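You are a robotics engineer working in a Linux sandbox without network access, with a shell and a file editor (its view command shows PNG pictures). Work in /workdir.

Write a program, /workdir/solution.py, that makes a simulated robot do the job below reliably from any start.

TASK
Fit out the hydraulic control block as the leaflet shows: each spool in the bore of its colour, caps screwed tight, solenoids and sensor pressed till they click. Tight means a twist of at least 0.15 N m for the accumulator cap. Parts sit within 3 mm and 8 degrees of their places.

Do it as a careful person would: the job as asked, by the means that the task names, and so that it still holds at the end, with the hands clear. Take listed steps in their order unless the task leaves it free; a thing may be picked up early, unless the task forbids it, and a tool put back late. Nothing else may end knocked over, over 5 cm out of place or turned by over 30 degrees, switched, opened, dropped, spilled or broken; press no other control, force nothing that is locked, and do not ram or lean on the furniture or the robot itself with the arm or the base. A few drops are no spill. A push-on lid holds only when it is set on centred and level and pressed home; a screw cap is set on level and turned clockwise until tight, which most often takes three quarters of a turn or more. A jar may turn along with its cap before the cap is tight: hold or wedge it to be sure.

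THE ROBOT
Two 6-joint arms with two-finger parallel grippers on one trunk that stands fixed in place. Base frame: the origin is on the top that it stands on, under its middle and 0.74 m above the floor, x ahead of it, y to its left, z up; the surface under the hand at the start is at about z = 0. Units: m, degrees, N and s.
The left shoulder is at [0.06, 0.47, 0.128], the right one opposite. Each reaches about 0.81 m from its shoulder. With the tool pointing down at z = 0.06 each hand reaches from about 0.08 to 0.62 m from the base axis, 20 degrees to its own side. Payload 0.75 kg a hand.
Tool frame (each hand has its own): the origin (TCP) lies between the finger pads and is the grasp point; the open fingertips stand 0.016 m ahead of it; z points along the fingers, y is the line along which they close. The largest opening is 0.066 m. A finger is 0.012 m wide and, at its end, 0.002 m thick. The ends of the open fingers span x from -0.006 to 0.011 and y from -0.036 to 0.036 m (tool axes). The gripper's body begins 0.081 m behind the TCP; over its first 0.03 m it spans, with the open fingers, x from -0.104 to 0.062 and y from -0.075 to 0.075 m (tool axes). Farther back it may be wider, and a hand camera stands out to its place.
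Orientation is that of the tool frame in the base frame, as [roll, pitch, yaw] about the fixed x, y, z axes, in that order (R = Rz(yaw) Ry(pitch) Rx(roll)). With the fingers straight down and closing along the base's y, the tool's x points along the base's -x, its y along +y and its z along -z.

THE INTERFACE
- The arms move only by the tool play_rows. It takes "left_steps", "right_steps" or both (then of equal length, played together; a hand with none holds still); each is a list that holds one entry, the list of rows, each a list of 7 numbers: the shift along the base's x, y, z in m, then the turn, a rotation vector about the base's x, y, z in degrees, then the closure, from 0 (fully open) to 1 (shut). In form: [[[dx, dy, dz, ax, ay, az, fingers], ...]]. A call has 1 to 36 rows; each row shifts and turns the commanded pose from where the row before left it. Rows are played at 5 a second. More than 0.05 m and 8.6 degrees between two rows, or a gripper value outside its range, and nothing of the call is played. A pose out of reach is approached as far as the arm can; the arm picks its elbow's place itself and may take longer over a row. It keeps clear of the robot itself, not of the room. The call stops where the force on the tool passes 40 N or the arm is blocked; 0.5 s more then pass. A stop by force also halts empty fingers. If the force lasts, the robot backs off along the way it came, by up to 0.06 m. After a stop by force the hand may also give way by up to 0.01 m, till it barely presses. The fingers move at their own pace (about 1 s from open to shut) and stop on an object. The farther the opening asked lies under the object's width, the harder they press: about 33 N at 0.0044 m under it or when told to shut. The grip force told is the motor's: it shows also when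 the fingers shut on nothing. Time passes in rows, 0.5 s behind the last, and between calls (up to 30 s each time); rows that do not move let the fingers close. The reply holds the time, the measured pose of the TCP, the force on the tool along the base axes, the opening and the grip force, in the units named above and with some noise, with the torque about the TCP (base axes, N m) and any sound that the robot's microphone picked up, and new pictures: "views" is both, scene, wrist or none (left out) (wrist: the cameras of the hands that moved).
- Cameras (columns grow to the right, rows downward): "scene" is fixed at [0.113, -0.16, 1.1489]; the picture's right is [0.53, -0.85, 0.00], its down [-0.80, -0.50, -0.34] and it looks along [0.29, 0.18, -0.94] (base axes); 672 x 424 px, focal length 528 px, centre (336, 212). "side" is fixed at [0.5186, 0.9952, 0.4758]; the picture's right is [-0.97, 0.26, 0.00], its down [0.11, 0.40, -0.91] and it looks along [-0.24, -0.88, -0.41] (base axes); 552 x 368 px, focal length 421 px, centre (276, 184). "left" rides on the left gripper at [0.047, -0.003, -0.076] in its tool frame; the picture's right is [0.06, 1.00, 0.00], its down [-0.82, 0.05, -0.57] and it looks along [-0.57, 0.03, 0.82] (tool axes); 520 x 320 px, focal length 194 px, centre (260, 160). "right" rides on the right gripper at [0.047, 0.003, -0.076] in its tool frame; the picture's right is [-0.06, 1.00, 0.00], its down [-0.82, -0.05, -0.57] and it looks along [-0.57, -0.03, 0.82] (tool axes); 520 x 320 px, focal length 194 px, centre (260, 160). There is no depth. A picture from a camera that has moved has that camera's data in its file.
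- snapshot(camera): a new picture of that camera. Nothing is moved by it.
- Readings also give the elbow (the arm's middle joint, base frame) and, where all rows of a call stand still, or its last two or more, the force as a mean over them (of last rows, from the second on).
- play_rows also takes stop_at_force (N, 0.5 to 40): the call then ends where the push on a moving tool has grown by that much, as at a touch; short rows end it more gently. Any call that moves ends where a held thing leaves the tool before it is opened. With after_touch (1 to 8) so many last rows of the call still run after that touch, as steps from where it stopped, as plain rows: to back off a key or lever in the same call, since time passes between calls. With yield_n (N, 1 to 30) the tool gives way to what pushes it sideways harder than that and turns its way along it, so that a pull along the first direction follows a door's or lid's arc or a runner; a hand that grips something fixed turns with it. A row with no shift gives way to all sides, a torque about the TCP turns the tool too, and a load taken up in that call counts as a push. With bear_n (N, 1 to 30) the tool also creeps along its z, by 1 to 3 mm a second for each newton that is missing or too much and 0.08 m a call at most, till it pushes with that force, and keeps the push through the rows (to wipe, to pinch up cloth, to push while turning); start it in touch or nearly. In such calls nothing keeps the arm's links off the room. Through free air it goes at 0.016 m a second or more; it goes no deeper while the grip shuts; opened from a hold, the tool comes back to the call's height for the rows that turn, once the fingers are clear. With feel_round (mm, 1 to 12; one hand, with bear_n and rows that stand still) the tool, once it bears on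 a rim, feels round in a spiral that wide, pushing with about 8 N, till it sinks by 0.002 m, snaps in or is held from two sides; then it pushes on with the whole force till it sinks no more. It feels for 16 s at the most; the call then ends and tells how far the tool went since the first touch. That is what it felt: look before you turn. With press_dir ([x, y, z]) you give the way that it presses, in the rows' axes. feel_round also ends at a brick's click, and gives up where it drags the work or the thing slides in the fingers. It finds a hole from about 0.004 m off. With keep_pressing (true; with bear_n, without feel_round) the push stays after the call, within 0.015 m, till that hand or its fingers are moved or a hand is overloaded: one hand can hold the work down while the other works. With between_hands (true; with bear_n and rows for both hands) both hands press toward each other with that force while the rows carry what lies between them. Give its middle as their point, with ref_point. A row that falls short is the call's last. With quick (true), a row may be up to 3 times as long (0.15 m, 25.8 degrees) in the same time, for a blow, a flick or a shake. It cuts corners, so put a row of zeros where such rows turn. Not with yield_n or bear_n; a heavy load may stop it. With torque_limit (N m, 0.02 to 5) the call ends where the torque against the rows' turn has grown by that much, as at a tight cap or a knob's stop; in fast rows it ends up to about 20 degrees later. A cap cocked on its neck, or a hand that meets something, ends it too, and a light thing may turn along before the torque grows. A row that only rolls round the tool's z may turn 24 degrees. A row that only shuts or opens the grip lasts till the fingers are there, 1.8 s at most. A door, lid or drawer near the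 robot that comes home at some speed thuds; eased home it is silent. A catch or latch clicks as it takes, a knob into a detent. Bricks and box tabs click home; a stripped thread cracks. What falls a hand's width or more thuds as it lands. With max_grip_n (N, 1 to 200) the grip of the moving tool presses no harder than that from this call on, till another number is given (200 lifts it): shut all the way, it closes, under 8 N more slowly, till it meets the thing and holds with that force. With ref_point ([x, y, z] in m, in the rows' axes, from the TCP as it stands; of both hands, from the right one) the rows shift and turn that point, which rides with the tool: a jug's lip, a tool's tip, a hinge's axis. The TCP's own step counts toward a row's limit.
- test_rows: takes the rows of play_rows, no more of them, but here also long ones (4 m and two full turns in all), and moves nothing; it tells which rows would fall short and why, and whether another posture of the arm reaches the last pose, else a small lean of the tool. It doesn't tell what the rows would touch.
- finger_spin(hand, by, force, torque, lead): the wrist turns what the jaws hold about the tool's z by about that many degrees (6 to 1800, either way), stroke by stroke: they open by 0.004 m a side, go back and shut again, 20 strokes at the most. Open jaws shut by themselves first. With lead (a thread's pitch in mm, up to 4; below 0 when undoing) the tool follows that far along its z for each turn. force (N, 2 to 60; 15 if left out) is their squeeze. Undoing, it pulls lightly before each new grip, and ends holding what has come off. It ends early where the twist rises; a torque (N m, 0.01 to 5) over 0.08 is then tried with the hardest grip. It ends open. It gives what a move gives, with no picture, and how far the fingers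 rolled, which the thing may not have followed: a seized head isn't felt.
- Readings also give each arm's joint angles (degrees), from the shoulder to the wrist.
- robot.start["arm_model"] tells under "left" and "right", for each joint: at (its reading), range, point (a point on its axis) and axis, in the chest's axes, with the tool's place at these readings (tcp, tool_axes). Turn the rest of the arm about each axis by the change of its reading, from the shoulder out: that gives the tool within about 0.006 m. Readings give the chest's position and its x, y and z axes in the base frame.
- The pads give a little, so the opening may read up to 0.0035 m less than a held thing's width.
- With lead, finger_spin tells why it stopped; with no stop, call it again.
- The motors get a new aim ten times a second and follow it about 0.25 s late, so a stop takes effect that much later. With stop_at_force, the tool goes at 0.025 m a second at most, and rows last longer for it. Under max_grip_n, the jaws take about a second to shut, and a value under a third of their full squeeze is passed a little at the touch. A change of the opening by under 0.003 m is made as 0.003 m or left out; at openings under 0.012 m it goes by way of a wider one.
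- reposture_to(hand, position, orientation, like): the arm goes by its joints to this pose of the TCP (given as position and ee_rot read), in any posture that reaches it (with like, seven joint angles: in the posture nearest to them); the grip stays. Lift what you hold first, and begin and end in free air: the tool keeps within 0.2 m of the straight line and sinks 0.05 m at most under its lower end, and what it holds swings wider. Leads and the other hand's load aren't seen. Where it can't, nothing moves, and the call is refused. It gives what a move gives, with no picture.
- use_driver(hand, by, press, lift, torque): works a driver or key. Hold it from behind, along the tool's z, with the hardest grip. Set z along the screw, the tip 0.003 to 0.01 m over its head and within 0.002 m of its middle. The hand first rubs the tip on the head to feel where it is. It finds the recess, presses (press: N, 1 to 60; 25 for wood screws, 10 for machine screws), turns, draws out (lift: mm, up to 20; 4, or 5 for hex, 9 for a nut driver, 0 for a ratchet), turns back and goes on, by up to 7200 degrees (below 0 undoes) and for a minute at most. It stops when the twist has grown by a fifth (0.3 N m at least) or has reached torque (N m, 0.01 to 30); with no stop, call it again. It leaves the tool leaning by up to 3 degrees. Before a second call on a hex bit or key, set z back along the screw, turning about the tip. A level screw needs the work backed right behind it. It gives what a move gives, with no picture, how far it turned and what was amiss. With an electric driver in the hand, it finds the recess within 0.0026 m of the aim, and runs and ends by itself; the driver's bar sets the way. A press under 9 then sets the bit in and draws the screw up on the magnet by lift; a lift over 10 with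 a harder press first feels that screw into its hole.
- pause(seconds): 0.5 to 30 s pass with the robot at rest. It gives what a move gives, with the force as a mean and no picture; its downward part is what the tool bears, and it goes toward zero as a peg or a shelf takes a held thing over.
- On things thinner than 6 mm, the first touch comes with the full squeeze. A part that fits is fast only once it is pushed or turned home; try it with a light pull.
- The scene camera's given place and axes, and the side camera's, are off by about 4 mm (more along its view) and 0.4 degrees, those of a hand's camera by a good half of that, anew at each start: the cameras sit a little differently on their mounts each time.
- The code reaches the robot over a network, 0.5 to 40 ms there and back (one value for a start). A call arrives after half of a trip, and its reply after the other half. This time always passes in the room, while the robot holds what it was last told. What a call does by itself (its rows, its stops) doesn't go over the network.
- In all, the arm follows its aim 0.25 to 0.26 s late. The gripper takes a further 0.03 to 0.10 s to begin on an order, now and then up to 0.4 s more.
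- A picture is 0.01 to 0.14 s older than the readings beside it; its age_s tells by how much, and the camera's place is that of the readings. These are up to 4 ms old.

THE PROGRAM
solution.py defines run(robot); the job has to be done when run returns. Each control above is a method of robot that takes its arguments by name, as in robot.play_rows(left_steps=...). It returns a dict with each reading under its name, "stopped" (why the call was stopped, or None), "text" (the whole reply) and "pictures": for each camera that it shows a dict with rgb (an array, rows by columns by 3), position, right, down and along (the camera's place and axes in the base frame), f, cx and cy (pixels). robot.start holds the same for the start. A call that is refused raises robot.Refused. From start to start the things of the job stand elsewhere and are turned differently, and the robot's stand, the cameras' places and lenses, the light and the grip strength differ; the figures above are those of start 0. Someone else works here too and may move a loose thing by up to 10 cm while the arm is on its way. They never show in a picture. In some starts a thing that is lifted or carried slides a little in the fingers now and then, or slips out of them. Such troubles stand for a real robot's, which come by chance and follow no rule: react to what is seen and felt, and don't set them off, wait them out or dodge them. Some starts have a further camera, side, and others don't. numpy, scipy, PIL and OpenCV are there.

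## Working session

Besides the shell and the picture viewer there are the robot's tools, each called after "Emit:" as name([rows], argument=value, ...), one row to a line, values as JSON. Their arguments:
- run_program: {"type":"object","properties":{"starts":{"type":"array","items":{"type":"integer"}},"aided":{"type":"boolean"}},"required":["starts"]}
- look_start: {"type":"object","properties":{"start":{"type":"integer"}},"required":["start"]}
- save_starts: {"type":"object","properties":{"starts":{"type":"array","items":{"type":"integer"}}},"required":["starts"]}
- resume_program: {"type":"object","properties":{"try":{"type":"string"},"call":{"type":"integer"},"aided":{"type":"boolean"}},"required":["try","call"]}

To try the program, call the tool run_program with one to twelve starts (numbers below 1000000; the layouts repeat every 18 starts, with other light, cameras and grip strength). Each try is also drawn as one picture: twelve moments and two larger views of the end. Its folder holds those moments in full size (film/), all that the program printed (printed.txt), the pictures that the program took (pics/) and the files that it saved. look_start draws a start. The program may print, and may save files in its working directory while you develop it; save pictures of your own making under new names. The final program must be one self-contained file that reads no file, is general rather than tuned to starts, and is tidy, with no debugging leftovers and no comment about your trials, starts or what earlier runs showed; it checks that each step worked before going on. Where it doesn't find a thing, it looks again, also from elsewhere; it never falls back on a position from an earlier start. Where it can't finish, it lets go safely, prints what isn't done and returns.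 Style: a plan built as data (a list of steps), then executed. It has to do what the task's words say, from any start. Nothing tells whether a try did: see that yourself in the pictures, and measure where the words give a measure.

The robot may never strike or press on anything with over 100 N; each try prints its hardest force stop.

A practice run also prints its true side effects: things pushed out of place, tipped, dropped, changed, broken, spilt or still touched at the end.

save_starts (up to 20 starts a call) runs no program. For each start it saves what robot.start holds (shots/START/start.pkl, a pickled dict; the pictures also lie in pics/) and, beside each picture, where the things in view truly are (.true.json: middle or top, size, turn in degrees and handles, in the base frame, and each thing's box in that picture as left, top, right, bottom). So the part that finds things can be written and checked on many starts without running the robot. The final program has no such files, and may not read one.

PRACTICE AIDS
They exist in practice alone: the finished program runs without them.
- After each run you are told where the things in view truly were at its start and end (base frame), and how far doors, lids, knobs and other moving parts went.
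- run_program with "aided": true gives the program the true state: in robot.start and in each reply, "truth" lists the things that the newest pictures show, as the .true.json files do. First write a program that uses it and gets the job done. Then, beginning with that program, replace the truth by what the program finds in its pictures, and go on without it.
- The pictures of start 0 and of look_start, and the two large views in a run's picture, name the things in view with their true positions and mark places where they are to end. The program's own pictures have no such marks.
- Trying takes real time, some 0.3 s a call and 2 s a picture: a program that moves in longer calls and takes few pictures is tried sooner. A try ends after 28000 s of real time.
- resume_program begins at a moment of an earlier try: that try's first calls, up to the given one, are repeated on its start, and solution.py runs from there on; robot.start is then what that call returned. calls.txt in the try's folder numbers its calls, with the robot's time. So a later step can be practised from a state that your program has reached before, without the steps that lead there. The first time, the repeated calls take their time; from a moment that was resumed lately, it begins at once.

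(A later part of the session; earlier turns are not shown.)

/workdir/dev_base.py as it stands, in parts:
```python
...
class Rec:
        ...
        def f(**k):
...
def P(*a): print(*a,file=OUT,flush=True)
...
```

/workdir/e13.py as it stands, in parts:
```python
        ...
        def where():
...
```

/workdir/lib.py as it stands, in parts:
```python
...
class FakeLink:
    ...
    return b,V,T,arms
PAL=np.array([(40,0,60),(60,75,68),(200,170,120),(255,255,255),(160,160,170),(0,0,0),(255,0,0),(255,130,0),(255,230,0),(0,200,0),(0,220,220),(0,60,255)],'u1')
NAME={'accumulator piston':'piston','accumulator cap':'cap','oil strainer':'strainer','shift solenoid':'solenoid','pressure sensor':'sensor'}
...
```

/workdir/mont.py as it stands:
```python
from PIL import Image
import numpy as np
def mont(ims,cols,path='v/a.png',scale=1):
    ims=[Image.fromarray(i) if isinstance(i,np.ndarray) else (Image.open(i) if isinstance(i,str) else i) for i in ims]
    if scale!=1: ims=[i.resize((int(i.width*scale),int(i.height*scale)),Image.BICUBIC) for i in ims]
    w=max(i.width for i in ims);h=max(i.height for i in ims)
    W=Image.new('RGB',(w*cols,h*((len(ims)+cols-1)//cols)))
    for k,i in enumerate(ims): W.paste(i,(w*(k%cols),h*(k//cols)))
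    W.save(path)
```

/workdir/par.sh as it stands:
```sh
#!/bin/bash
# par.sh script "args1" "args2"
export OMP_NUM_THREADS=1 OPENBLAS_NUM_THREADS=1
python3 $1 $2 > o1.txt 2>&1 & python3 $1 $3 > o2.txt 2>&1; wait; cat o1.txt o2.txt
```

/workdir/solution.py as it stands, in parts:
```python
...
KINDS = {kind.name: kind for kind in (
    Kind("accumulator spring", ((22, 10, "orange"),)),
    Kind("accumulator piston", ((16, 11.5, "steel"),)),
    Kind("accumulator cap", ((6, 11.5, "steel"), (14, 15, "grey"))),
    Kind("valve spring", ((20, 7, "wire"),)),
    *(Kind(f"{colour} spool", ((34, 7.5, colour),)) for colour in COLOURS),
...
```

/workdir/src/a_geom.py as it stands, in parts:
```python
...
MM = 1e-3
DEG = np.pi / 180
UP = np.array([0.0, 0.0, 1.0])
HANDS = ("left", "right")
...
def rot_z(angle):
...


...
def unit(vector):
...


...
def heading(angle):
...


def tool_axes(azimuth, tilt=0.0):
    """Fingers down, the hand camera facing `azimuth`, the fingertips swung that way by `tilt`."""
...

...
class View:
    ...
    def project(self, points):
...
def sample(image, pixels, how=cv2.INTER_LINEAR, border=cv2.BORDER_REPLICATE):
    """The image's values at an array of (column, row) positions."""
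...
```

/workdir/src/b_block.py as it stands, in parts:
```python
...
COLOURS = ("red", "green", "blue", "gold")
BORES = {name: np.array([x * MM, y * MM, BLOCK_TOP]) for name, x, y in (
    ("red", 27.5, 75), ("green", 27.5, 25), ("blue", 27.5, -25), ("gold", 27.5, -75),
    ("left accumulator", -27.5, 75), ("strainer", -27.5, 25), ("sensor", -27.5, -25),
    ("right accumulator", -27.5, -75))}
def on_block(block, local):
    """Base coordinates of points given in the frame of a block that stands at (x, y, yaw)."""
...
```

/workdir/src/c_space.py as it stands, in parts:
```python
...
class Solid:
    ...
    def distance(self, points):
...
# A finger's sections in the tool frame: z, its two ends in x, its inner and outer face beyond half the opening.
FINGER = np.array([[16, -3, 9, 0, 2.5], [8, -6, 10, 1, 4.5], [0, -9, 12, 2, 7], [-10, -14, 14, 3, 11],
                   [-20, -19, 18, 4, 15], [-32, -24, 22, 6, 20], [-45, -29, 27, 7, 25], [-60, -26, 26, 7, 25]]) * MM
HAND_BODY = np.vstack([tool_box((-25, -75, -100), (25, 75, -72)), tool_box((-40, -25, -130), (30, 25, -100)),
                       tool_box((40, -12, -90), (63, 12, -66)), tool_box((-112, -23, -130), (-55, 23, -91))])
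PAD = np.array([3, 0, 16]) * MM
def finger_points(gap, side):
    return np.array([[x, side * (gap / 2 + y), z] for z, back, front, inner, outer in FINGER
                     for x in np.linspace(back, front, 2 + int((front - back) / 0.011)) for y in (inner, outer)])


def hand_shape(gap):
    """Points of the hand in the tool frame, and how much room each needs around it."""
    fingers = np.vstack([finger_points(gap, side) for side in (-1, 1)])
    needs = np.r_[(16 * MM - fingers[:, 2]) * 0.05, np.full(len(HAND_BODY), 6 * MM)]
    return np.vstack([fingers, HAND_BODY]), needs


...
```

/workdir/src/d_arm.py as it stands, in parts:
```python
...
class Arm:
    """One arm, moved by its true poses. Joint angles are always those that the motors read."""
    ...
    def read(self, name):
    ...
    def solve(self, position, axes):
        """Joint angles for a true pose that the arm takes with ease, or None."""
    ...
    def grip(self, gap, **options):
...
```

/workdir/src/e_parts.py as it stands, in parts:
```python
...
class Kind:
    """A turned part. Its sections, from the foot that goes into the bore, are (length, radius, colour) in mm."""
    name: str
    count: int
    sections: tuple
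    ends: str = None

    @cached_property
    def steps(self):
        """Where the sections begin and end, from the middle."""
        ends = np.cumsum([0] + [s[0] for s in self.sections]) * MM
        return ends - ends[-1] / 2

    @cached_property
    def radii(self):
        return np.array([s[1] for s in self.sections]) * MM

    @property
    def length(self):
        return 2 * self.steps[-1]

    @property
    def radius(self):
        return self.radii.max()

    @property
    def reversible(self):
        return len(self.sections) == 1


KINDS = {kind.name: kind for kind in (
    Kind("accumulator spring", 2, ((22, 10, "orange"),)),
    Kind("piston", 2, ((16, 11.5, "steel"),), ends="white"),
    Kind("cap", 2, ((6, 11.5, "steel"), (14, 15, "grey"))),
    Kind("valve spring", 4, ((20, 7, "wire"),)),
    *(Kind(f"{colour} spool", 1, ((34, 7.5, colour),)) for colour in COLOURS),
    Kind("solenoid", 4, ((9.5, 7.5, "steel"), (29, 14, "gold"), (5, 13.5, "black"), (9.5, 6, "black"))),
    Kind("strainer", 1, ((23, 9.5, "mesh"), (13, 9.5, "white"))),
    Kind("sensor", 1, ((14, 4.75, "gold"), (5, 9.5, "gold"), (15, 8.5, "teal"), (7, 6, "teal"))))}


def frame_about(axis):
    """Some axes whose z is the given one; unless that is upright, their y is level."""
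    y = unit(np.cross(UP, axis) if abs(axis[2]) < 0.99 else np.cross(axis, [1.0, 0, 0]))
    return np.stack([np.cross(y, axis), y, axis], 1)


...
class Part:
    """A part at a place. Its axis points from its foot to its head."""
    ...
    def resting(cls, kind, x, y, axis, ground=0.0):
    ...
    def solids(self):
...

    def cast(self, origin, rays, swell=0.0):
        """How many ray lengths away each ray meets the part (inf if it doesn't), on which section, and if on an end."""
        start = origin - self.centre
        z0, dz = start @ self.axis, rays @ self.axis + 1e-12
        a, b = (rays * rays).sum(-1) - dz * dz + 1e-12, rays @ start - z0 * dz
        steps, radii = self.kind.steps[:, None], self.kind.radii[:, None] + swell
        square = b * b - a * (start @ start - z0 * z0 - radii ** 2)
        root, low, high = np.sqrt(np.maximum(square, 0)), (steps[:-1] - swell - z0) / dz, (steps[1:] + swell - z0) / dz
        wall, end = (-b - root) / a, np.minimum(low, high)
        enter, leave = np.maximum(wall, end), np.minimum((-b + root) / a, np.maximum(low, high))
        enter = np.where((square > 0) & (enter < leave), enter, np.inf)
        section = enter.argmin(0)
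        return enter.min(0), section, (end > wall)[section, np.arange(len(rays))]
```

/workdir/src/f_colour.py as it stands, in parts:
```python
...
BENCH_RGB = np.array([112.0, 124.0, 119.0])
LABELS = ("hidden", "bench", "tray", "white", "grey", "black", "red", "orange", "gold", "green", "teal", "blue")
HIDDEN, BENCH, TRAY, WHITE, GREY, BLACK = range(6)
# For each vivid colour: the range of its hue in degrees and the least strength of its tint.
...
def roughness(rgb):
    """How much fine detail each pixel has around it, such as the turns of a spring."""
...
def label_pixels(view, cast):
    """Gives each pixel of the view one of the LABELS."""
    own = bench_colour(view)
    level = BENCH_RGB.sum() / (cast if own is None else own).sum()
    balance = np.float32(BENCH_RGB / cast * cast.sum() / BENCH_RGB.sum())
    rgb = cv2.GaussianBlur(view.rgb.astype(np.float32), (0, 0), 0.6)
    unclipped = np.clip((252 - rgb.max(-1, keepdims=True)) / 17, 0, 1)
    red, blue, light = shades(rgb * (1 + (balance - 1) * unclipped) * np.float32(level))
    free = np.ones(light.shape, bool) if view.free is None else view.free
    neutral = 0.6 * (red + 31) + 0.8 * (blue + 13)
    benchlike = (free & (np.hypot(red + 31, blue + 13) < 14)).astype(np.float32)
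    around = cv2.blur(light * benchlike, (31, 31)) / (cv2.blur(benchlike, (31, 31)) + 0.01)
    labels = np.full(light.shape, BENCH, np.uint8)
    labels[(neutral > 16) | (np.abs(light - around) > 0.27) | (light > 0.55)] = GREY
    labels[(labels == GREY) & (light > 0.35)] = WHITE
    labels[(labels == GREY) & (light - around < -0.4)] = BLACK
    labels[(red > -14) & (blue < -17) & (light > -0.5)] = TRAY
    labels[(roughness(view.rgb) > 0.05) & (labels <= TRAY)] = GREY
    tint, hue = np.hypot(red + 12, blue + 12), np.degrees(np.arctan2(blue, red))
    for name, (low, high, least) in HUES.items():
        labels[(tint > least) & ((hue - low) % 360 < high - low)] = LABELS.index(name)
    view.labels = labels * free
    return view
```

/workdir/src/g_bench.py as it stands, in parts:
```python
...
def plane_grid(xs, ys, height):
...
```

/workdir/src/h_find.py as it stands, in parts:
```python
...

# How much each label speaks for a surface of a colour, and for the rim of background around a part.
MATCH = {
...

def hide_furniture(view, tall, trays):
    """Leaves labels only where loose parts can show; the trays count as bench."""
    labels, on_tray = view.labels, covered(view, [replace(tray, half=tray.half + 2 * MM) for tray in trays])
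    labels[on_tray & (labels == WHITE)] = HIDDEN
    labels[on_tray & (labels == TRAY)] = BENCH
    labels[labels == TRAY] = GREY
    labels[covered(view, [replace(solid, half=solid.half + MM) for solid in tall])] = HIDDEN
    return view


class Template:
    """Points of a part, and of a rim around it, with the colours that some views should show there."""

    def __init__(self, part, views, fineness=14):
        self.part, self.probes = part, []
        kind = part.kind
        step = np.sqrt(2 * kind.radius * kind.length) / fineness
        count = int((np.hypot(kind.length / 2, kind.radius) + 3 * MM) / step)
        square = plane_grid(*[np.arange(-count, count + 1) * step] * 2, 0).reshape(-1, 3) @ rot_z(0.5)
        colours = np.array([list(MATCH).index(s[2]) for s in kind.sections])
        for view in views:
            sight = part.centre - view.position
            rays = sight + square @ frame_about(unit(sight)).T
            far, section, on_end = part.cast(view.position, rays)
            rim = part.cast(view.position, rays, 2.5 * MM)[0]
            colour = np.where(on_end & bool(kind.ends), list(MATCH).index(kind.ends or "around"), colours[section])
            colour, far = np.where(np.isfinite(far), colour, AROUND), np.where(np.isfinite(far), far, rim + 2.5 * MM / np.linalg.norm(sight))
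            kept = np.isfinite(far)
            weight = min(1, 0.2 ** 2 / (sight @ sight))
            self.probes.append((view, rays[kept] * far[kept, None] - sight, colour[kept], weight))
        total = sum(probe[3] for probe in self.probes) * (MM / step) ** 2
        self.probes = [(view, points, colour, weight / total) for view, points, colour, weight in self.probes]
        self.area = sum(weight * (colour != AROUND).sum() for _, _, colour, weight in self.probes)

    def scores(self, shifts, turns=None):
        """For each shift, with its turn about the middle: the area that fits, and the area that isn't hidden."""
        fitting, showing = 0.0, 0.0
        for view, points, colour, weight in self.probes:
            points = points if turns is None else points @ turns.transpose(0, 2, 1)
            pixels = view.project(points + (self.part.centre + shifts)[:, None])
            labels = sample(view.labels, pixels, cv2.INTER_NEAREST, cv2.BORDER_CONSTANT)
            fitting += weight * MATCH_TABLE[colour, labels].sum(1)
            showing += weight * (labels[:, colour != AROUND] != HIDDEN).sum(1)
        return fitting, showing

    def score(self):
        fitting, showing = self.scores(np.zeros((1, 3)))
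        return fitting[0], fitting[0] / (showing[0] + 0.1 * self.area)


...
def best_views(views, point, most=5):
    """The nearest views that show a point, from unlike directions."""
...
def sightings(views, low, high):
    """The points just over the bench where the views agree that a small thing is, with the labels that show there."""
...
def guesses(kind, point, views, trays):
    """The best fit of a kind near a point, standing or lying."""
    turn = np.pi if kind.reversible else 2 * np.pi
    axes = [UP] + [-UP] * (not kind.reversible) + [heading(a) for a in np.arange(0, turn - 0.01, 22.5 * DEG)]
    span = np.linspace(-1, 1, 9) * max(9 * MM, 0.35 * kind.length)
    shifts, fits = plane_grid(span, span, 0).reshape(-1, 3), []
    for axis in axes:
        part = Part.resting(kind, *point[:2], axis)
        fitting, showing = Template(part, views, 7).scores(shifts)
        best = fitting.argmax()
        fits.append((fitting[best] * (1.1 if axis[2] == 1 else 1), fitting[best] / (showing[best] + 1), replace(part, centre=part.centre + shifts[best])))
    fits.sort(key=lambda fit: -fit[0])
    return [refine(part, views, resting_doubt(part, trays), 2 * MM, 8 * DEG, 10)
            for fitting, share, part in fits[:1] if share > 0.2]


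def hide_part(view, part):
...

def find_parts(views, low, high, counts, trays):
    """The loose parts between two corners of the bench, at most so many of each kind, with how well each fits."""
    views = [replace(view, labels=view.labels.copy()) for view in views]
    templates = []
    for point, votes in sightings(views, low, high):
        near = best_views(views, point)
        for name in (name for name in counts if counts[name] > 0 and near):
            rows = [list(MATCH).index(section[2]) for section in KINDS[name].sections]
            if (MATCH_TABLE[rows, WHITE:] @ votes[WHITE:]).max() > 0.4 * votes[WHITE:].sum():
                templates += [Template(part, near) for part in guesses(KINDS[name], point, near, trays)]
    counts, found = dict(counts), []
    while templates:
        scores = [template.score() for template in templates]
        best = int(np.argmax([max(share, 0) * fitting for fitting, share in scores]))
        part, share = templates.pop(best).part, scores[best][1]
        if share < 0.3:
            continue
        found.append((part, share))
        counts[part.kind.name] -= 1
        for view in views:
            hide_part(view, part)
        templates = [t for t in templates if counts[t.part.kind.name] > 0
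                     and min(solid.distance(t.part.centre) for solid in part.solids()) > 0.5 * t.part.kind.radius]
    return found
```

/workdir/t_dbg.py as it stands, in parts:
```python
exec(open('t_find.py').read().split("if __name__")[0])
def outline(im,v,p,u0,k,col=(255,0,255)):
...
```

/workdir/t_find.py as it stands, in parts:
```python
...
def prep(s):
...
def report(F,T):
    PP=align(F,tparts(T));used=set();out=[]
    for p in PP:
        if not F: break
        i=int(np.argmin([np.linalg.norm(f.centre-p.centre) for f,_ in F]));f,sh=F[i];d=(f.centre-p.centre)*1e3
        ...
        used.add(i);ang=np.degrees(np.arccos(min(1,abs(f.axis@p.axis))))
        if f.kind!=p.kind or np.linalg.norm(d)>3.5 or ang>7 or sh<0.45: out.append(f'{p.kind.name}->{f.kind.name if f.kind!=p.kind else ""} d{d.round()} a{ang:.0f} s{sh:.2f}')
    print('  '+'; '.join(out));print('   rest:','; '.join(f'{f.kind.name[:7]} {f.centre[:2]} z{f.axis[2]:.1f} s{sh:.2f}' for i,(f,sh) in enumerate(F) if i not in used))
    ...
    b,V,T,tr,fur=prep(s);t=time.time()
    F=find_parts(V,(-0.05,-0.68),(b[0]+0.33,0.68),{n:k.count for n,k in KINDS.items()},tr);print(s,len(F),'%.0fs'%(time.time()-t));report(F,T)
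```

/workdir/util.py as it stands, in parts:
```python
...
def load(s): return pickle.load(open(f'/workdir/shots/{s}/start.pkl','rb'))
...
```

```bash
cd /workdir && python3 - <<'EOF'
s=open('src/f_colour.py').read()
s=s.replace('"white", "grey", "black", "red"','"white", "grey", "rough", "black", "red"').replace("HIDDEN, BENCH, TRAY, WHITE, GREY, BLACK = range(6)","HIDDEN, BENCH, TRAY, WHITE, GREY, ROUGH, BLACK = range(7)")
s=s.replace("labels[(roughness(view.rgb) > 0.05) & (labels <= TRAY)] = GREY","labels[roughness(view.rgb) > np.where(labels <= TRAY, 0.06, 0.04)] = ROUGH")
open('src/f_colour.py','w').write(s)
s=open('lib.py').read();s=s.replace("(160,160,170),(0,0,0)","(160,160,170),(200,120,200),(0,0,0)");open('lib.py','w').write(s)
s=open('src/h_find.py').read()
a=s.index('# How much each label');b=s.index('def hide_furniture')
s=s[:a]+'''# How much each label speaks for a surface of a colour.
MATCH = {
    "red": dict(red=1, orange=0.3, grey=0.2, rough=0.2, black=0.3),
    "orange": dict(orange=1, red=0.3, gold=0.3, grey=0.3, rough=0.4, black=0.6, bench=-0.6),
    "gold": dict(gold=1, orange=0.5, white=0.3, grey=0.3, rough=0.2, black=0.3),
    "green": dict(green=1, teal=0.2, grey=0.2, rough=0.2, black=0.3),
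    "teal": dict(teal=1, green=0.2, grey=0.2, rough=0.2, black=0.3),
    "blue": dict(blue=1, grey=0.2, rough=0.2, black=0.3),
    "wire": dict(white=0, grey=0.4, rough=1, black=0.7, bench=-0.4),
    "steel": dict(white=0.3, grey=0.8, rough=0.8, black=0.9, bench=-0.4),
    "mesh": dict(white=0.7, grey=1, rough=0.9, black=0.9, bench=-0.5),
    "white": dict(white=1, grey=0.5, rough=0.3),
    "grey": dict(white=0, grey=1, rough=0.5, black=0.9),
    "black": dict(grey=0.6, rough=0.5, black=1, bench=-0.8)}
MATCH = {colour: np.float32([row.get(label, {"hidden": 0, "bench": -1}.get(label, -0.3)) for label in LABELS])
         for colour, row in MATCH.items()}


'''+s[b:]
a=s.index('class Template');b=s.index('    def score(self)')
s=s[:a]+'''class Template:
    """Points of a part and of a rim around it, with what the labels of some views count for there."""

    def __init__(self, part, views, fineness=14):
        self.part, self.probes, kind = part, [], part.kind
        step = np.sqrt(2 * kind.radius * kind.length) / fineness
        count = int((np.hypot(kind.length / 2, kind.radius) + 5 * MM) / step)
        square = plane_grid(*[np.arange(-count, count + 1) * step] * 2, 0).reshape(-1, 3) @ rot_z(0.5)
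        sides = np.array([MATCH[section[2]] for section in kind.sections])
        ends = sides if kind.ends is None else np.array([MATCH[kind.ends]] * len(sides))
        around = -np.maximum(np.maximum(sides, ends).max(0), 0) ** 2
        shares = np.array([min(1, 0.2 / np.linalg.norm(part.centre - view.position)) ** 2 for view in views])
        for view, share in zip(views, shares / shares.sum()):
            sight = part.centre - view.position
            rays = sight + square @ frame_about(unit(sight)).T
            far, section, on_end = part.cast(view.position, rays)
            inner, outer = (part.cast(view.position, rays, swell)[0] for swell in (1 * MM, 4 * MM))
            face, rim = np.isfinite(far), np.isfinite(outer) & ~np.isfinite(inner)
            points = np.vstack([rays[face] * far[face, None], rays[rim] * (outer[rim, None] + 4 * MM / np.linalg.norm(sight))])
            worth = np.vstack([np.where(on_end[face, None], ends[section[face]], sides[section[face]]),
                               np.tile(around * 0.7 * face.sum() / max(rim.sum(), 1), (rim.sum(), 1))])
            self.probes.append((view, points - sight, worth, face.sum(), share * (step / MM) ** 2))
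        self.area = sum(faces * weight for *_, faces, weight in self.probes)

    def scores(self, shifts, turns=None):
        """For each shift, with its turn about the middle: the area that fits, and the area that isn't hidden."""
        fitting, showing = 0.0, 0.0
        for view, points, worth, faces, weight in self.probes:
            points = points if turns is None else points @ turns.transpose(0, 2, 1)
            pixels = view.project(points + (self.part.centre + shifts)[:, None])
            labels = sample(view.labels, pixels, cv2.INTER_NEAREST, cv2.BORDER_CONSTANT)
            fitting += weight * worth[np.arange(len(worth)), labels].sum(1)
            showing += weight * (labels[:, :faces] != HIDDEN).sum(1)
        return fitting, showing

'''+s[b:]
a=s.index('def find_parts')
s=s[:a]+'''def find_parts(views, low, high, trays, kinds=KINDS.values()):
    """The loose parts between two corners of the bench, each with the share of it that fits."""
    views = [replace(view, labels=view.labels.copy()) for view in views]
    templates = []
    for point, votes in sightings(views, low, high):
        near = best_views(views, point)
        for kind in kinds if near else ():
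            if max(MATCH[section[2]][WHITE:] @ votes[WHITE:] for section in kind.sections) > 0.35 * votes[WHITE:].sum():
                templates += [Template(part, near) for part in guesses(kind, point, near, trays)]
    found = []
    while templates:
        scores = [template.score() for template in templates]
        best = int(np.argmax([max(share, 0) * fitting for fitting, share in scores]))
        part, share = templates.pop(best).part, scores[best][1]
        if share > 0.25:
            found.append((part, share))
            for view in views:
                hide_part(view, part)
            templates = [t for t in templates
                         if min(solid.distance(t.part.centre) for solid in part.solids()) > 0.5 * t.part.kind.radius]
    return found
'''
s=s.replace("if share > 0.2]","if share > 0.15]")
open('src/h_find.py','w').write(s)
s=open('t_find.py').read()
s=s.replace("{n:k.count for n,k in KINDS.items()},tr","tr").replace("a{ang:.0f}","a{ang:.0f}(z{p.axis[2]:.2f}/{f.axis[2]:.2f}) {p.centre[:2]}").replace("sh<0.45","sh<0.4")
open('t_find.py','w').write(s)
EOF
./par.sh t_find.py "1 4 7" "9 10 13 16"
```

```text
1 31 35s
  rms [0.42 0.51 0.25] 16  
   rest: cap [ 0.51 -0.12] z1.0 s0.66; solenoi [ 0.44 -0.26] z-1.0 s0.53; piston [ 0.28 -0.11] z1.0 s0.55; sensor [ 0.33 -0.14] z0.0 s0.60; valve s [ 0.44 -0.2 ] z0.7 s0.57; valve s [ 0.32 -0.25] z0.9 s0.39; valve s [0.62 0.16] z0.0 s0.42; valve s [ 0.44 -0.37] z0.0 s0.30; valve s [ 0.44 -0.31] z1.0 s0.33; valve s [ 0.3 -0.4] z1.0 s0.33; valve s [ 0.46 -0.4 ] z1.0 s0.28; valve s [ 0.3  -0.17] z1.0 s0.26; valve s [ 0.57 -0.24] z-0.0 s0.45; valve s [ 0.59 -0.15] z0.0 s0.45; valve s [ 0.58 -0.21] z0.0 s0.29
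4 21 35s
  rms [0.86 0.77 0.6 ] 16  valve spring-> d[-1.  1. -2.] a90(z1.00/-0.00) [0.22 0.43] s0.64; solenoid-> d[-1. -2.  0.] a89(z0.00/0.01) [ 0.29 -0.19] s0.55
   rest: cap [0.45 0.02] z1.0 s0.73; solenoi [ 0.21 -0.37] z0.0 s0.58; sensor [ 0.16 -0.01] z0.0 s0.77; cap [ 0.37 -0.19] z1.0 s0.57; straine [ 0.57 -0.51] z-0.0 s0.36
7 22 39s
  rms [0.61 0.65 0.42] 15  piston-> d[-0.  1. -5.] a26(z0.90/1.00) [0.27 0.28] s0.67
   rest: cap [0.36 0.09] z1.0 s0.68; sensor [ 0.36 -0.32] z-0.0 s0.77; cap [0.33 0.16] z1.0 s0.63; solenoi [ 0.36 -0.11] z-0.0 s0.43; valve s [ 0.16 -0.05] z-0.0 s0.30; straine [0.42 0.04] z-0.0 s0.30
9 20 27s
  rms [0.46 0.34 0.77] 16  valve spring-> d[-1.  0. -3.] a89(z1.00/0.01) [0.11 0.34] s0.63; solenoid-> d[1. 0. 0.] a28(z0.24/0.22) [ 0.22 -0.24] s0.52
   rest: solenoi [ 0.48 -0.38] z-0.0 s0.60; cap [ 0.49 -0.29] z1.0 s0.65; sensor [ 0.43 -0.23] z-0.0 s0.73; cap [ 0.32 -0.19] z1.0 s0.48
10 22 29s
  rms [0.76 1.02 0.61] 16  solenoid-> d[ 0. -1.  0.] a88(z0.00/0.00) [ 0.36 -0.29] s0.60; solenoid-> d[-2.  3. -0.] a13(z0.00/-0.02) [ 0.5  -0.08] s0.40
   rest: cap [0.4  0.08] z1.0 s0.73; sensor [0.15 0.07] z-0.0 s0.79; cap [ 0.11 -0.13] z1.0 s0.53; valve s [0.13 0.17] z1.0 s0.86; straine [0.47 0.43] z-0.0 s0.35; valve s [ 0.21 -0.11] z1.0 s0.25
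13 26 38s
  rms [0.57 0.36 0.39] 16  
   rest: cap [ 0.22 -0.03] z1.0 s0.70; cap [ 0.5  -0.12] z1.0 s0.67; sensor [ 0.48 -0.02] z-0.0 s0.76; solenoi [ 0.44 -0.32] z-0.2 s0.46; cap [0.07 0.33] z1.0 s0.46; straine [ 0.06 -0.35] z-0.0 s0.48; straine [0.01 0.62] z0.0 s0.43; cap [-0.02  0.3 ] z1.0 s0.35; piston [0.02 0.3 ] z-0.0 s0.26; straine [ 0.64 -0.52] z0.0 s0.38
16 20 46s
  rms [0.44 0.53 0.32] 16  solenoid-> d[-0.  0. -0.] a38(z-0.31/-0.21) [ 0.48 -0.47] s0.54
   rest: solenoi [ 0.56 -0.32] z0.0 s0.54; sensor [ 0.16 -0.21] z-0.0 s0.80; cap [ 0.5  -0.32] z1.0 s0.65; cap [ 0.22 -0.14] z1.0 s0.47
```

```bash
cd /workdir
python3 - <<'EOF'
s=open('src/e_parts.py').read()
s=s.replace('''    count: int
    sections: tuple
    ends: str = None
''','''    grip: float
    sections: tuple
    ends: str = None
''').replace('''    """A turned part. Its sections, from the foot that goes into the bore, are (length, radius, colour) in mm."""''','''    """A turned part. Its sections, from the foot that goes into the bore, are (length, radius, colour) in mm.

    `grip` is how far over the foot the fingertips take it, `ends` the colour of its end faces if that is another."""''')
a=s.index('KINDS = ');b=s.index('def frame_about')
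s=s[:a]+'''KINDS = {kind.name: kind for kind in (
    Kind("accumulator spring", 11 * MM, ((22, 10, "orange"),)),
    Kind("piston", 8 * MM, ((16, 11.5, "steel"),), ends="white"),
    Kind("cap", 10.5 * MM, ((6, 11.5, "steel"), (14, 15, "grey"))),
    Kind("valve spring", 10.5 * MM, ((20, 7, "wire"),)),
    *(Kind(f"{colour} spool", 17 * MM, ((34, 7.5, colour),)) for colour in COLOURS),
    Kind("solenoid", 25 * MM, ((9.5, 7.5, "steel"), (29, 14, "gold"), (5, 13.5, "black"), (9.5, 6, "black"))),
    Kind("strainer", 22 * MM, ((23, 9.5, "mesh"), (13, 9.5, "white"))),
    Kind("sensor", 26 * MM, ((14, 4.75, "gold"), (5, 9.5, "gold"), (15, 8.5, "teal"), (7, 6, "teal"))))}


'''+s[b:]
s=s.replace('''    @property
    def reversible''','''    @property
    def width(self):
        """The width between the fingertips."""
        return 2 * self.radii[np.searchsorted(self.steps, self.grip - self.length / 2) - 1]

    @property
    def reversible''')
s=s.replace('''    def cast(self''','''    def rims(self):
        """Points round the ends of the sections."""
        ring = np.array([heading(a) for a in np.arange(0, 360, 45) * DEG])
        return np.vstack([(ring * s.half[0] + end * s.half * UP) @ s.axes.T + s.centre for s in self.solids() for end in (-1, 1)])

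    def cast(self''')
open('src/e_parts.py','w').write(s)
s=open('src/c_space.py').read()
s=s.replace('''FINGER = np.array([[16, -3, 9, 0, 2.5], [8, -6, 10, 1, 4.5], [0, -9, 12, 2, 7], [-10, -14, 14, 3, 11],
                   [-20, -19, 18, 4, 15], [-32, -24, 22, 6, 20], [-45, -29, 27, 7, 25], [-60, -26, 26, 7, 25]]) * MM''','''FINGER = np.array([[16, -3, 9, 0, 2.5], [8, -6, 10, 1, 4.5], [0, -9, 12, 2, 7], [-10, -14, 14, 3, 11],
                   [-20, -19, 18, 4, 15], [-32, -24, 22, 6, 20], [-45, -29, 27, 7, 25], [-60, -26, 26, 7, 25]]) * MM''')
s=s.replace("2 + int((front - back) / 0.011)","2 + int((front - back) / 0.008)")
s=s.replace('''def hand_shape(gap):
    """Points of the hand in the tool frame, and how much room each needs around it."""
    fingers = np.vstack([finger_points(gap, side) for side in (-1, 1)])
    needs = np.r_[(16 * MM - fingers[:, 2]) * 0.05, np.full(len(HAND_BODY), 6 * MM)]
    return np.vstack([fingers, HAND_BODY]), needs
''','''def hand_shape(gap, load=None):
    """Points of the hand and of a part that it holds, in the tool frame, and how much room each needs around it."""
    fingers = np.vstack([finger_points(gap, side) for side in (-1, 1)])
    carried = np.zeros((0, 3)) if load is None else load.rims()
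    needs = np.r_[(PAD[2] - fingers[:, 2]) * 0.03, np.full(len(HAND_BODY), 5 * MM), np.zeros(len(carried))]
    return np.vstack([fingers, HAND_BODY, carried]), needs
''')
open('src/c_space.py','w').write(s)
EOF
cat > src/i_plan.py <<'EOF'

# ---------------------------------------------------------------- ways to hold a part

LEANS = np.array([0, 10, -10, 20, -20, 30, -30, 38, -38, 45, -45, 52, -52, 60, -60]) * DEG


@dataclass
class Stance:
    """A tool pose that has a part, which sits in the hand as `held`, at some place."""
    arm: Arm
    held: Part
    position: np.ndarray
    axes: np.ndarray
    gap: float
    cost: float

    @property
    def way_up(self):
        """The steepest way out that stays between the fingers."""
        return unit(UP - self.axes[:, 1] * self.axes[2, 1])

    def over(self, height):
        return self.position + height * self.way_up, self.axes


def in_hand(kind, lean):
    """A part in the tool frame, taken so that the tool leans by this much when the part is upright."""
    axis = UP @ tool_axes(0, lean)
    return Part(kind, PAD + (kind.length / 2 - kind.grip) * axis, axis)


def strain(q, axes):
    """The price of a posture: far out, near the wrist's dead point or twisted, the arm is soft and less exact."""
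    _, _, elbow, twist, bend, roll = q / DEG
    return ((max(45 - elbow, 0) / 15) ** 2 + (max(35 - bend, 0) / 15) ** 2 + (max(bend - 105, 0) / 15) ** 2 + (twist / 60) ** 2
            + (roll / 200) ** 2 + (axes[2, 1] / 0.2) ** 2)


def stances(arm, held, part, solids, lift=0.0):
    """The cheapest stance that has the part at its place with room around the hand, or None.

    The room is judged `lift` higher."""
    across = unit(np.cross([0, 1, 0], held.axis))
    own = np.stack([across, np.cross(held.axis, across), held.axis], 1)
    options = []
    for turn in np.arange(0, 360, 10) * DEG:
        axes = frame_about(part.axis) @ rot_z(turn) @ own.T
        position = part.centre - axes @ held.centre
        if abs(axes[2, 1]) < 0.4 and axes[2, 2] < -0.45:
            q = arm.solve(position + UP * lift, axes)
            if q is not None and arm.solve(position + UP * 0.04, axes) is not None:
                options.append((strain(q, axes), q, position, axes))
    best = None
    for spare, price in ((13 * MM, 0), (8 * MM, 1.5)):
        gap = held.kind.width + spare
        shape = hand_shape(gap)
        for cost, q, position, axes in sorted(options, key=lambda option: option[0]):
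            if best is not None and cost + price >= best.cost:
                break
            room = arm.room(q, shape, solids, 6 * MM)
            cost += price + 6 * (1 - room / (6 * MM)) ** 2
            if room > 0.5 * MM and (best is None or cost < best.cost):
                best = Stance(arm, held, position, axes, gap, cost)
    return best


def takes(arm, part, solids):
    """For each lean that works, the best stance to take the part in."""
    ways = [part, replace(part, axis=-part.axis)] if part.kind.reversible else [part]
    found = {}
    for lean in [*LEANS, np.pi / 2, -np.pi / 2, 70 * DEG, -70 * DEG, 110 * DEG, -110 * DEG]:
        options = [stances(arm, in_hand(part.kind, lean), way, solids) for way in ways]
        if any(options):
            found[lean] = min(filter(None, options), key=lambda stance: stance.cost)
    return found
EOF
cat > t_plan0.py <<'EOF'
exec(open('t_find.py').read().split("if __name__")[0])
import os
def world(s):
    f=f'runs/009_start{s}/world.pkl'
    if not os.path.exists(f):
        b,V,T,tr,fur=prep(s);F=find_parts(V,(-0.05,-0.68),(b[0]+0.33,0.68),tr);pickle.dump((b,tr,fur,[(p.kind.name,p.centre,p.axis,sh) for p,sh in F]),open(f,'wb'))
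    b,tr,fur,F=pickle.load(open(f,'rb'));err,_=pickle.load(open(f'runs/009_start{s}/cal.pkl','rb'))
    st=pickle.load(open(f'shots/{s}/start.pkl','rb'));link=FakeLink(st);arms={h:Arm(link,h) for h in HANDS}
    for h in HANDS: arms[h].calibration.set(err[h])
    N={'valve spring':4,'solenoid':4,'cap':2,'piston':2,'accumulator spring':2};P=[]
    for n,c,a,sh in sorted(F,key=lambda f:-f[3]):
        if sum(p.kind.name==n for p in P)<N.get(n,1): P.append(Part(KINDS[n],c,a))
    return b,tr+fur,P,arms
if __name__=='__main__':
  for s in map(int,sys.argv[1:]):
    b,fur,PP,arms=world(s);print(s,b);t=time.time();fitted=[]
    for kn,bore,depth in (('cap','left accumulator',6),('cap','right accumulator',6),*[('solenoid',c,9.5) for c in COLOURS],('strainer','strainer',15),('sensor','sensor',14)):
        k=KINDS[kn];tg=Part(k,on_block(b,BORES[bore])+UP*(k.length/2-depth*MM),UP);o=[]
        for h in HANDS:
            r={int(round(l/DEG)):stances(arms[h],in_hand(k,l),tg,fur+fitted,4*MM) for l in (np.array([0,20,40] if kn in('cap','strainer') else [-30,-38,-45,-52,45,52,60])*DEG)}
            o.append(h[0]+' '+' '.join('%d:%.1f'%(l,x.cost) for l,x in r.items() if x))
        print('  ',bore[:9].ljust(9),' | '.join(o));fitted+=tg.solids()
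    print('%.1f'%(time.time()-t))
EOF
./par.sh t_plan0.py "1 7" "13 16"
```

```text
1 [ 0.39 -0.   -0.  ]
   left accu l 0:0.0 20:0.0 40:0.9 | r 20:0.0 40:0.4
   right acc l 20:0.0 40:0.4 | r 0:0.0 20:0.0 40:1.0
   red       l -30:0.3 -38:0.5 -45:0.6 -52:0.8 45:0.8 52:0.9 60:1.2 | r -30:0.6 -38:0.6 -45:0.7 -52:1.0 45:0.2 52:0.9 60:1.4
   green     l -30:0.4 -38:0.5 -45:0.7 -52:0.8 45:0.7 52:0.9 60:1.2 | r -30:0.5 -38:0.6 -45:0.8 -52:0.9 45:0.5 52:1.0 60:1.3
   blue      l -30:0.5 -38:0.6 -45:0.7 -52:0.9 45:0.7 52:0.9 60:1.2 | r -30:0.5 -38:0.6 -45:0.8 -52:0.9 45:0.7 52:1.0 60:1.3
   gold      l -30:0.6 -38:0.6 -45:0.8 -52:1.0 45:0.6 52:0.9 60:1.2 | r -30:0.4 -38:0.5 -45:0.7 -52:0.8 45:0.8 52:1.0 60:1.2
   strainer  l 0:0.0 20:0.0 40:0.5 | r 20:0.0 40:0.3
   sensor    l -30:0.5 -38:0.6 -45:0.8 -52:1.2 45:0.7 52:1.2 60:2.3 | r -30:0.3 -38:0.5 -45:0.6 -52:1.4 45:0.8 52:1.3 60:2.3
1.3
7 [0.23 0.15 0.01]
   left accu l 0:0.0 20:0.0 40:1.0 | r 
   right acc l 0:0.0 20:0.0 40:0.9 | r 20:0.1 40:0.7
   red       l -30:0.0 -38:0.0 -45:0.1 -52:0.2 45:0.7 52:0.7 60:0.8 | r -45:0.8 52:0.3 60:2.0
   green     l -30:0.0 -38:0.0 -45:0.1 -52:0.3 45:0.7 52:0.7 60:0.9 | r -38:0.6 -45:0.7 -52:0.9 45:0.1 52:0.7 60:1.2
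   blue      l -30:0.0 -38:0.1 -45:0.2 -52:0.3 45:0.7 52:0.8 60:0.9 | r -30:0.5 -38:0.6 -45:0.8 -52:1.0 45:0.4 52:1.0 60:1.3
   gold      l -30:0.1 -38:0.2 -45:0.3 -52:0.5 45:0.7 52:0.8 60:1.0 | r -30:0.5 -38:0.6 -45:0.7 -52:0.9 45:0.7 52:1.0 60:1.2
   strainer  l 0:0.0 20:0.0 40:1.3 | r 
   sensor    l -30:0.0 -38:1.2 -45:2.1 -52:3.0 45:1.8 | r -30:0.5 -38:5.1 45:2.5 60:5.5
1.6
13 [0.38 0.1  0.  ]
   left accu l 0:0.0 20:0.0 40:1.0 | r 40:0.4
   right acc l 0:0.0 20:0.0 40:0.9 | r 20:0.0 40:0.7
   red       l -30:0.1 -38:0.3 -45:0.4 -52:0.6 45:0.7 52:0.8 60:1.1 | r -52:0.9 52:0.1 60:1.9
   green     l -30:0.2 -38:0.3 -45:0.5 -52:0.8 45:0.8 52:1.0 60:1.5 | r -38:0.6 -45:0.7 -52:0.9 45:0.0 52:0.6 60:2.2
   blue      l -30:0.3 -38:0.5 -45:0.6 -52:0.7 45:0.8 52:0.9 60:1.4 | r -30:0.6 -38:0.6 -45:0.8 -52:1.0 45:0.3 52:0.9 60:1.3
   gold      l -30:0.4 -38:0.6 -45:0.7 -52:0.8 45:0.8 52:1.0 60:1.2 | r -30:0.5 -38:0.6 -45:0.8 -52:1.0 45:0.6 52:1.0 60:1.3
   strainer  l 0:0.0 20:0.0 40:0.7 | r 40:0.0
   sensor    l -30:0.2 -38:0.3 -45:0.5 -52:1.4 45:0.8 52:0.9 60:2.6 | r -30:0.5 -38:0.7 -45:0.9 -52:1.5 45:0.5 52:1.4 60:3.0
2.3
16 [ 0.37 -0.1   0.  ]
   left accu l 20:0.0 40:0.8 | r 0:0.0 20:0.0 40:0.9
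   right acc l 40:0.3 | r 0:0.0 20:0.0 40:0.9
   red       l -30:0.5 -38:0.6 -45:0.8 -52:0.9 45:0.6 52:1.0 60:1.3 | r -30:0.4 -38:0.6 -45:0.7 -52:0.9 45:0.8 52:0.9 60:1.2
   green     l -30:0.6 -38:0.6 -45:0.8 -52:1.0 45:0.5 52:0.9 60:1.8 | r -30:0.3 -38:0.5 -45:0.6 -52:0.8 45:0.8 52:1.0 60:1.2
   blue      l -38:0.7 -45:0.8 -52:1.9 45:2.7 52:2.6 | r -30:0.2 -38:0.3 -45:0.5 -52:0.6 45:0.8 52:0.9 60:1.2
   gold      l  | r -30:0.1 -38:0.3 -45:0.4 -52:0.5 45:0.8 52:0.9 60:1.1
   strainer  l 20:0.0 40:0.3 | r 0:0.0 20:0.0 40:0.6
   sensor    l -30:0.6 -38:0.7 -45:1.0 -52:1.6 45:0.4 52:2.8 | r -30:0.1 -38:0.3 -45:0.7 -52:0.8 45:0.7 52:1.0 60:2.3
2.1
```

```bash
cd /workdir && cat > src/i_plan.py <<'EOF'

# ---------------------------------------------------------------- ways to hold a part

LEANS = np.array([0, 10, -10, 20, -20, 30, -30, 38, -38, 45, -45, 52, -52, 60, -60, 75, -75, 90, -90, 110, -110, 130, -130]) * DEG
RESTING_PRICE = 4


@dataclass
class Stance:
    """A tool pose that has a part, which sits in the hand as `held`, at some place."""
    arm: Arm
    held: Part
    position: np.ndarray
    axes: np.ndarray
    gap: float
    cost: float

    def over(self, height):
        """The pose so far up the steepest way out that stays between the fingers."""
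        return self.position + height * unit(UP - self.axes[:, 1] * self.axes[2, 1]), self.axes


def cheapest(options):
    return min(filter(None, options), key=lambda option: option.cost, default=None)


def in_hand(kind, lean):
    """A part in the tool frame, taken so that the tool leans by this much when the part is upright."""
    axis = UP @ tool_axes(0, lean)
    return Part(kind, PAD + (kind.length / 2 - kind.grip) * axis, axis)


def free_length(held):
    """How far the foot of a held part stands out beyond the fingers."""
    return ((finger_points(held.kind.width, 1) - held.point(0)) @ held.axis).min()


def strain(q, axes):
    """The price of a posture: far out, near the wrist's dead point or twisted, the arm is soft and less exact."""
    _, _, elbow, twist, bend, roll = q / DEG
    return ((max(45 - elbow, 0) / 15) ** 2 + (max(35 - bend, 0) / 15) ** 2 + (max(bend - 105, 0) / 15) ** 2
            + (twist / 60) ** 2 + (roll / 200) ** 2 + (axes[2, 1] / 0.2) ** 2 + 1 + axes[2, 2])


def best_stance(arm, held, part, solids, lift=0.0):
    """The cheapest stance that has the part at its place, or None. The room is judged `lift` higher."""
    across = unit(np.cross([0, 1, 0], held.axis))
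    own = np.stack([across, np.cross(held.axis, across), held.axis], 1)
    options, frame = [], frame_about(part.axis)
    for turn in np.arange(0, 360, 10) * DEG:
        axes = frame @ rot_z(turn) @ own.T
        position = part.centre - axes @ held.centre
        if abs(axes[2, 1]) < 0.4 and axes[2, 2] < -0.45:
            q = arm.solve(position + UP * lift, axes)
            if q is not None and arm.solve(position + UP * 0.04, axes) is not None:
                options.append((strain(q, axes), q, position, axes))
    best = None
    for spare, price in ((13 * MM, 0), (8 * MM, 1.5)) if options else ():
        gap = held.kind.width + spare
        shape = hand_shape(gap)
        for cost, q, position, axes in sorted(options, key=lambda option: option[0]):
            if best is not None and cost + price >= best.cost:
                break
            room = arm.room(q, shape, solids, 6 * MM)
            cost += price + 6 * (1 - room / (6 * MM)) ** 2
            if room > 0.5 * MM and (best is None or cost < best.cost):
                best = Stance(arm, held, position, axes, gap, cost)
    return best


def takes(arms, part, solids, leans=LEANS):
    """The stances to take a part in: the best for each arm and lean that works."""
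    ways = [part, replace(part, axis=-part.axis)] if part.kind.reversible else [part]
    options = (cheapest(best_stance(arm, in_hand(part.kind, lean), way, solids) for way in ways) for arm in arms for lean in leans)
    return list(filter(None, options))


def entry_depth(held):
    """How deep a held part is put into its bore before the fingers let it go."""
    return min(free_length(held) - 1.5 * MM, held.kind.entry)


def entry_stance(arm, held, mouth, solids):
    """The best stance that has a held part entered into the bore with this mouth, or None."""
    depth = entry_depth(held)
    if depth < min(3.5 * MM, held.kind.entry):
        return None
    stance = best_stance(arm, held, Part(held.kind, mouth + UP * (held.kind.length / 2 - depth), UP), solids, 4 * MM)
    return stance and replace(stance, cost=stance.cost + (max(min(6.5 * MM, held.kind.entry) - depth, 0) / MM) ** 2)


@dataclass
class Move:
    """Take a part in this stance and enter it, or else rest it on the bench first for another grip."""
    part: Part
    take: Stance
    cost: float
    rest: Part = None


def resting_places(kind, solids, near):
    """Places for a part on free patches of the bench, the roomiest and nearest first."""
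    points = plane_grid(np.arange(0.06, 0.56, 0.02), np.arange(-0.5, 0.51, 0.02), 6 * MM).reshape(-1, 3)
    room = np.min([solid.distance(points) for solid in solids], 0) - np.hypot(kind.radius, kind.length / 2 * kind.lies)
    order = np.argsort(np.linalg.norm(points - near, axis=1) - 5 * np.minimum(room, 0.045))
    spots = []
    for point in points[order[room[order] > 0.012]]:
        if all(np.linalg.norm(point - spot) > 0.035 for spot in spots):
            spots.append(point)
    return spots


class Planner:
    """Finds how a part gets into one bore."""

    def __init__(self, arms, kind, mouth, solids):
        self.arms, self.kind, self.mouth, self.entries = arms, kind, mouth, {}
        self.solids = solids

    def entry_cost(self, take):
        key = take.arm.hand, take.held.axis.tobytes()
        if key not in self.entries:
            stance = entry_stance(take.arm, take.held, self.mouth, self.solids(None))
            self.entries[key] = np.inf if stance is None else stance.cost
        return self.entries[key]

    def direct(self, part, options):
        return cheapest(Move(part, take, take.cost + self.entry_cost(take)) for take in options if self.entry_cost(take) < np.inf)

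    def by_rest(self, part, options):
        solids, best = self.solids(part), None
        leans = np.array([-45, -38, -52] if self.kind.lies else [0, 10, 20]) * DEG
        axes = [heading(a) for a in np.arange(0, 360, 30) * DEG] if self.kind.lies else [UP]
        options = sorted(options, key=lambda take: take.cost)
        for number, spot in enumerate(resting_places(self.kind, solids, self.mouth * [0.8, 0.5, 0])[:60] if options else ()):
            for rest in (Part.resting(self.kind, *spot[:2], axis) for axis in axes):
                onward = self.direct(rest, takes(self.arms, rest, solids, leans))
                for take in options if onward else ():
                    cost = take.cost + onward.cost + RESTING_PRICE
                    if best is not None and cost >= best.cost:
                        break
                    put = best_stance(take.arm, take.held, rest, solids)
                    best = cheapest([best, put and Move(part, take, cost + put.cost, rest)])
            if best is not None and best.cost < options[0].cost + RESTING_PRICE + 1 + 0.2 * number:
                break
        return best

    def plan(self, parts):
        """The cheapest move for any of these parts, or None."""
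        options = {part: takes(self.arms, part, self.solids(part)) for part in parts}
        best = cheapest(self.direct(part, options[part]) for part in parts)
        for part in sorted((p for p in parts if options[p]), key=lambda p: cheapest(options[p]).cost):
            if best is None or (best.rest is None and best.cost > cheapest(options[part]).cost + RESTING_PRICE + 2):
                best = cheapest([best, self.by_rest(part, options[part])])
        return best
EOF
python3 - <<'EOF'
s=open('src/e_parts.py').read()
s=s.replace('''    grip: float
    sections: tuple
    ends: str = None
''','''    grip: float
    entry: float
    sections: tuple
    ends: str = None
    lies: bool = False
''').replace('''    `grip` is how far over the foot the fingertips take it, `ends` the colour of its end faces if that is another."""''','''    `grip` is how far over the foot the fingertips take it and `entry` how deep they may put it in. `ends` is the colour
    of its end faces if that is another, and one that `lies` is no good at standing on its foot."""''')
a=s.index('KINDS = ');b=s.index('def frame_about')
s=s[:a]+'''KINDS = {kind.name: kind for kind in (
    Kind("accumulator spring", 11 * MM, 9 * MM, ((22, 10, "orange"),)),
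    Kind("piston", 8.5 * MM, 7 * MM, ((16, 11.5, "steel"),), ends="white"),
    Kind("cap", 10.5 * MM, 5 * MM, ((6, 11.5, "steel"), (14, 15, "grey"))),
    Kind("valve spring", 10.5 * MM, 9 * MM, ((20, 7, "wire"),)),
    *(Kind(f"{colour} spool", 17 * MM, 14 * MM, ((34, 7.5, colour),)) for colour in COLOURS),
    Kind("solenoid", 25 * MM, 9 * MM, ((9.5, 7.5, "steel"), (29, 14, "gold"), (5, 13.5, "black"), (9.5, 6, "black")), lies=True),
    Kind("strainer", 22 * MM, 15 * MM, ((23, 9.5, "mesh"), (13, 9.5, "white"))),
    Kind("sensor", 26 * MM, 13 * MM, ((14, 4.75, "gold"), (5, 9.5, "gold"), (15, 8.5, "teal"), (7, 6, "teal")), lies=True))}


'''+s[b:]
open('src/e_parts.py','w').write(s)
EOF
cat > t_plan.py <<'EOF'
exec(open('t_plan0.py').read().split("if __name__=='__main__':\n  for s in map(int,sys.argv[1:]):\n    b,fur")[0])
ACC=('left accumulator','right accumulator')
STEPS=[(k,b) for k in('accumulator spring','piston','cap') for b in ACC]+[('valve spring',c) for c in COLOURS]+[(c+' spool',c) for c in COLOURS]+[('solenoid',c) for c in COLOURS]+[('strainer','strainer'),('sensor','sensor')]
def lean(st): return int(round(np.degrees(np.arctan2(-st.held.axis[0],-st.held.axis[2]))))
def simulate(b,fur,PP,arms):
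    fitted=[];o=[]
    def solids(w): return fur+[x for p in PP+fitted if p is not w for x in p.solids()]
    for kn,bore in STEPS:
        k=KINDS[kn];mouth=on_block(b,BORES[bore]);txt=kn[:3]+':'
        for n in range(3):
            t=time.time();m=Planner(list(arms.values()),k,mouth,solids).plan([p for p in PP if p.kind==k]);t=time.time()-t
            if m is None: txt+='NONE%s'%[p.centre[:2] for p in PP if p.kind==k];break
            txt+='%s%d/%.0f'%(m.take.arm.hand[0],lean(m.take),m.cost)+('(%.0fs)'%t if t>5 else '');PP.remove(m.part)
            if m.rest is None: break
            PP.append(m.rest);txt+='>'
        if kn in('cap','solenoid','sensor'): fitted.append(Part(k,mouth+UP*(k.length/2-k.entry),UP))
        o.append(txt)
    print('  ',' '.join(o))
if __name__=='__main__':
  for s in map(int,sys.argv[1:]):
    w=world(s);t=time.time();print(s);simulate(*w);print('   %.0fs'%(time.time()-t))
EOF
./par.sh t_plan.py "1 7 4" "13 16 9 10"
```

```text
1
   acc:l0/0 acc:l20/0 pis:l0/0 pis:l20/3 cap:r20/0 cap:NONE[] val:l0/0(5s) val:l10/0 val:r20/0 val:l30/1 red:r30/1 gre:l10/0 blu:l20/0 gol:r0/0 sol:r45/2 sol:r60/2 sol:r-60/2 sol:r130/9(9s)>r-60/2 str:r10/0 sen:r110/8(8s)>r52/2
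   53s
7
   acc:l0/0 acc:l38/3 pis:l10/1 pis:l30/5>l0/0 cap:l0/0 cap:l0/0 val:l0/0 val:l0/0 val:l-20/0 val:l-10/4 red:l0/0 gre:l0/0 blu:l0/0 gol:l0/0 sol:r52/1 sol:r-45/2 sol:r110/7(8s)>l-60/3 sol:r-90/6>l-60/1 str:l45/6 sen:r90/8(11s)>l-45/4
   58s
4
   acc:l0/0 acc:l20/0 pis:l0/0 pis:r-10/0 cap:r0/0 cap:l20/1 val:l0/0(6s) val:l10/0 val:r-10/0 val:l-38/4 red:l0/0 gre:l10/0 blu:l20/1 gol:l-30/1 sol:r52/2 sol:r-60/3 sol:r-60/4 sol:r110/9>r-45/2 str:r0/0 sen:l52/4
   43s
13
   acc:l0/0 acc:l0/0 pis:l0/0 pis:l0/0 cap:l10/0 cap:r10/0 val:l0/0 val:l0/0 val:l0/0 val:l10/0 red:l0/0 gre:l0/0 blu:l-20/1 gol:l-10/0 sol:r60/4 sol:l90/6>l-38/2 sol:l90/6>l52/2 sol:r110/7(5s)>r52/2 str:r30/1 sen:r-45/3
   48s
16
   acc:r0/0 acc:l-38/2 pis:r10/0 pis:l20/4>r0/0 cap:r0/0 cap:r0/0 val:l20/0(5s) val:r0/0 val:r20/0 val:r-30/1 red:r20/0 gre:r-10/0 blu:r0/0 gol:r20/0 sol:r52/2 sol:r52/2 sol:r-60/2 sol:r90/6>r52/2 str:r0/0 sen:r-52/2
   41s
9
   acc:l0/0 acc:l30/1 pis:r10/0 pis:l38/6>r0/0 cap:r10/0 cap:r10/0 val:l0/0 val:l10/0 val:l20/0 val:NONE[array([0.11, 0.34])] red:l0/0 gre:l10/0 blu:l20/0 gol:r0/0 sol:r45/1 sol:r-60/3 sol:r-60/3 sol:r90/6(6s)>r-38/2 str:r0/0 sen:r90/12(9s)>r-45/3
   56s
10
   acc:l0/0 acc:l0/0 pis:l0/0 pis:l0/0 cap:l0/0 cap:r20/1 val:l0/0(6s) val:l-10/0 val:l-20/0 val:l0/2 red:l0/0 gre:l-10/0 blu:l-10/0 gol:l0/0 sol:r52/1 sol:l-45/1 sol:r-38/2 sol:r130/13>l-52/1 str:l10/0 sen:l75/12>l-52/4
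   38s
```

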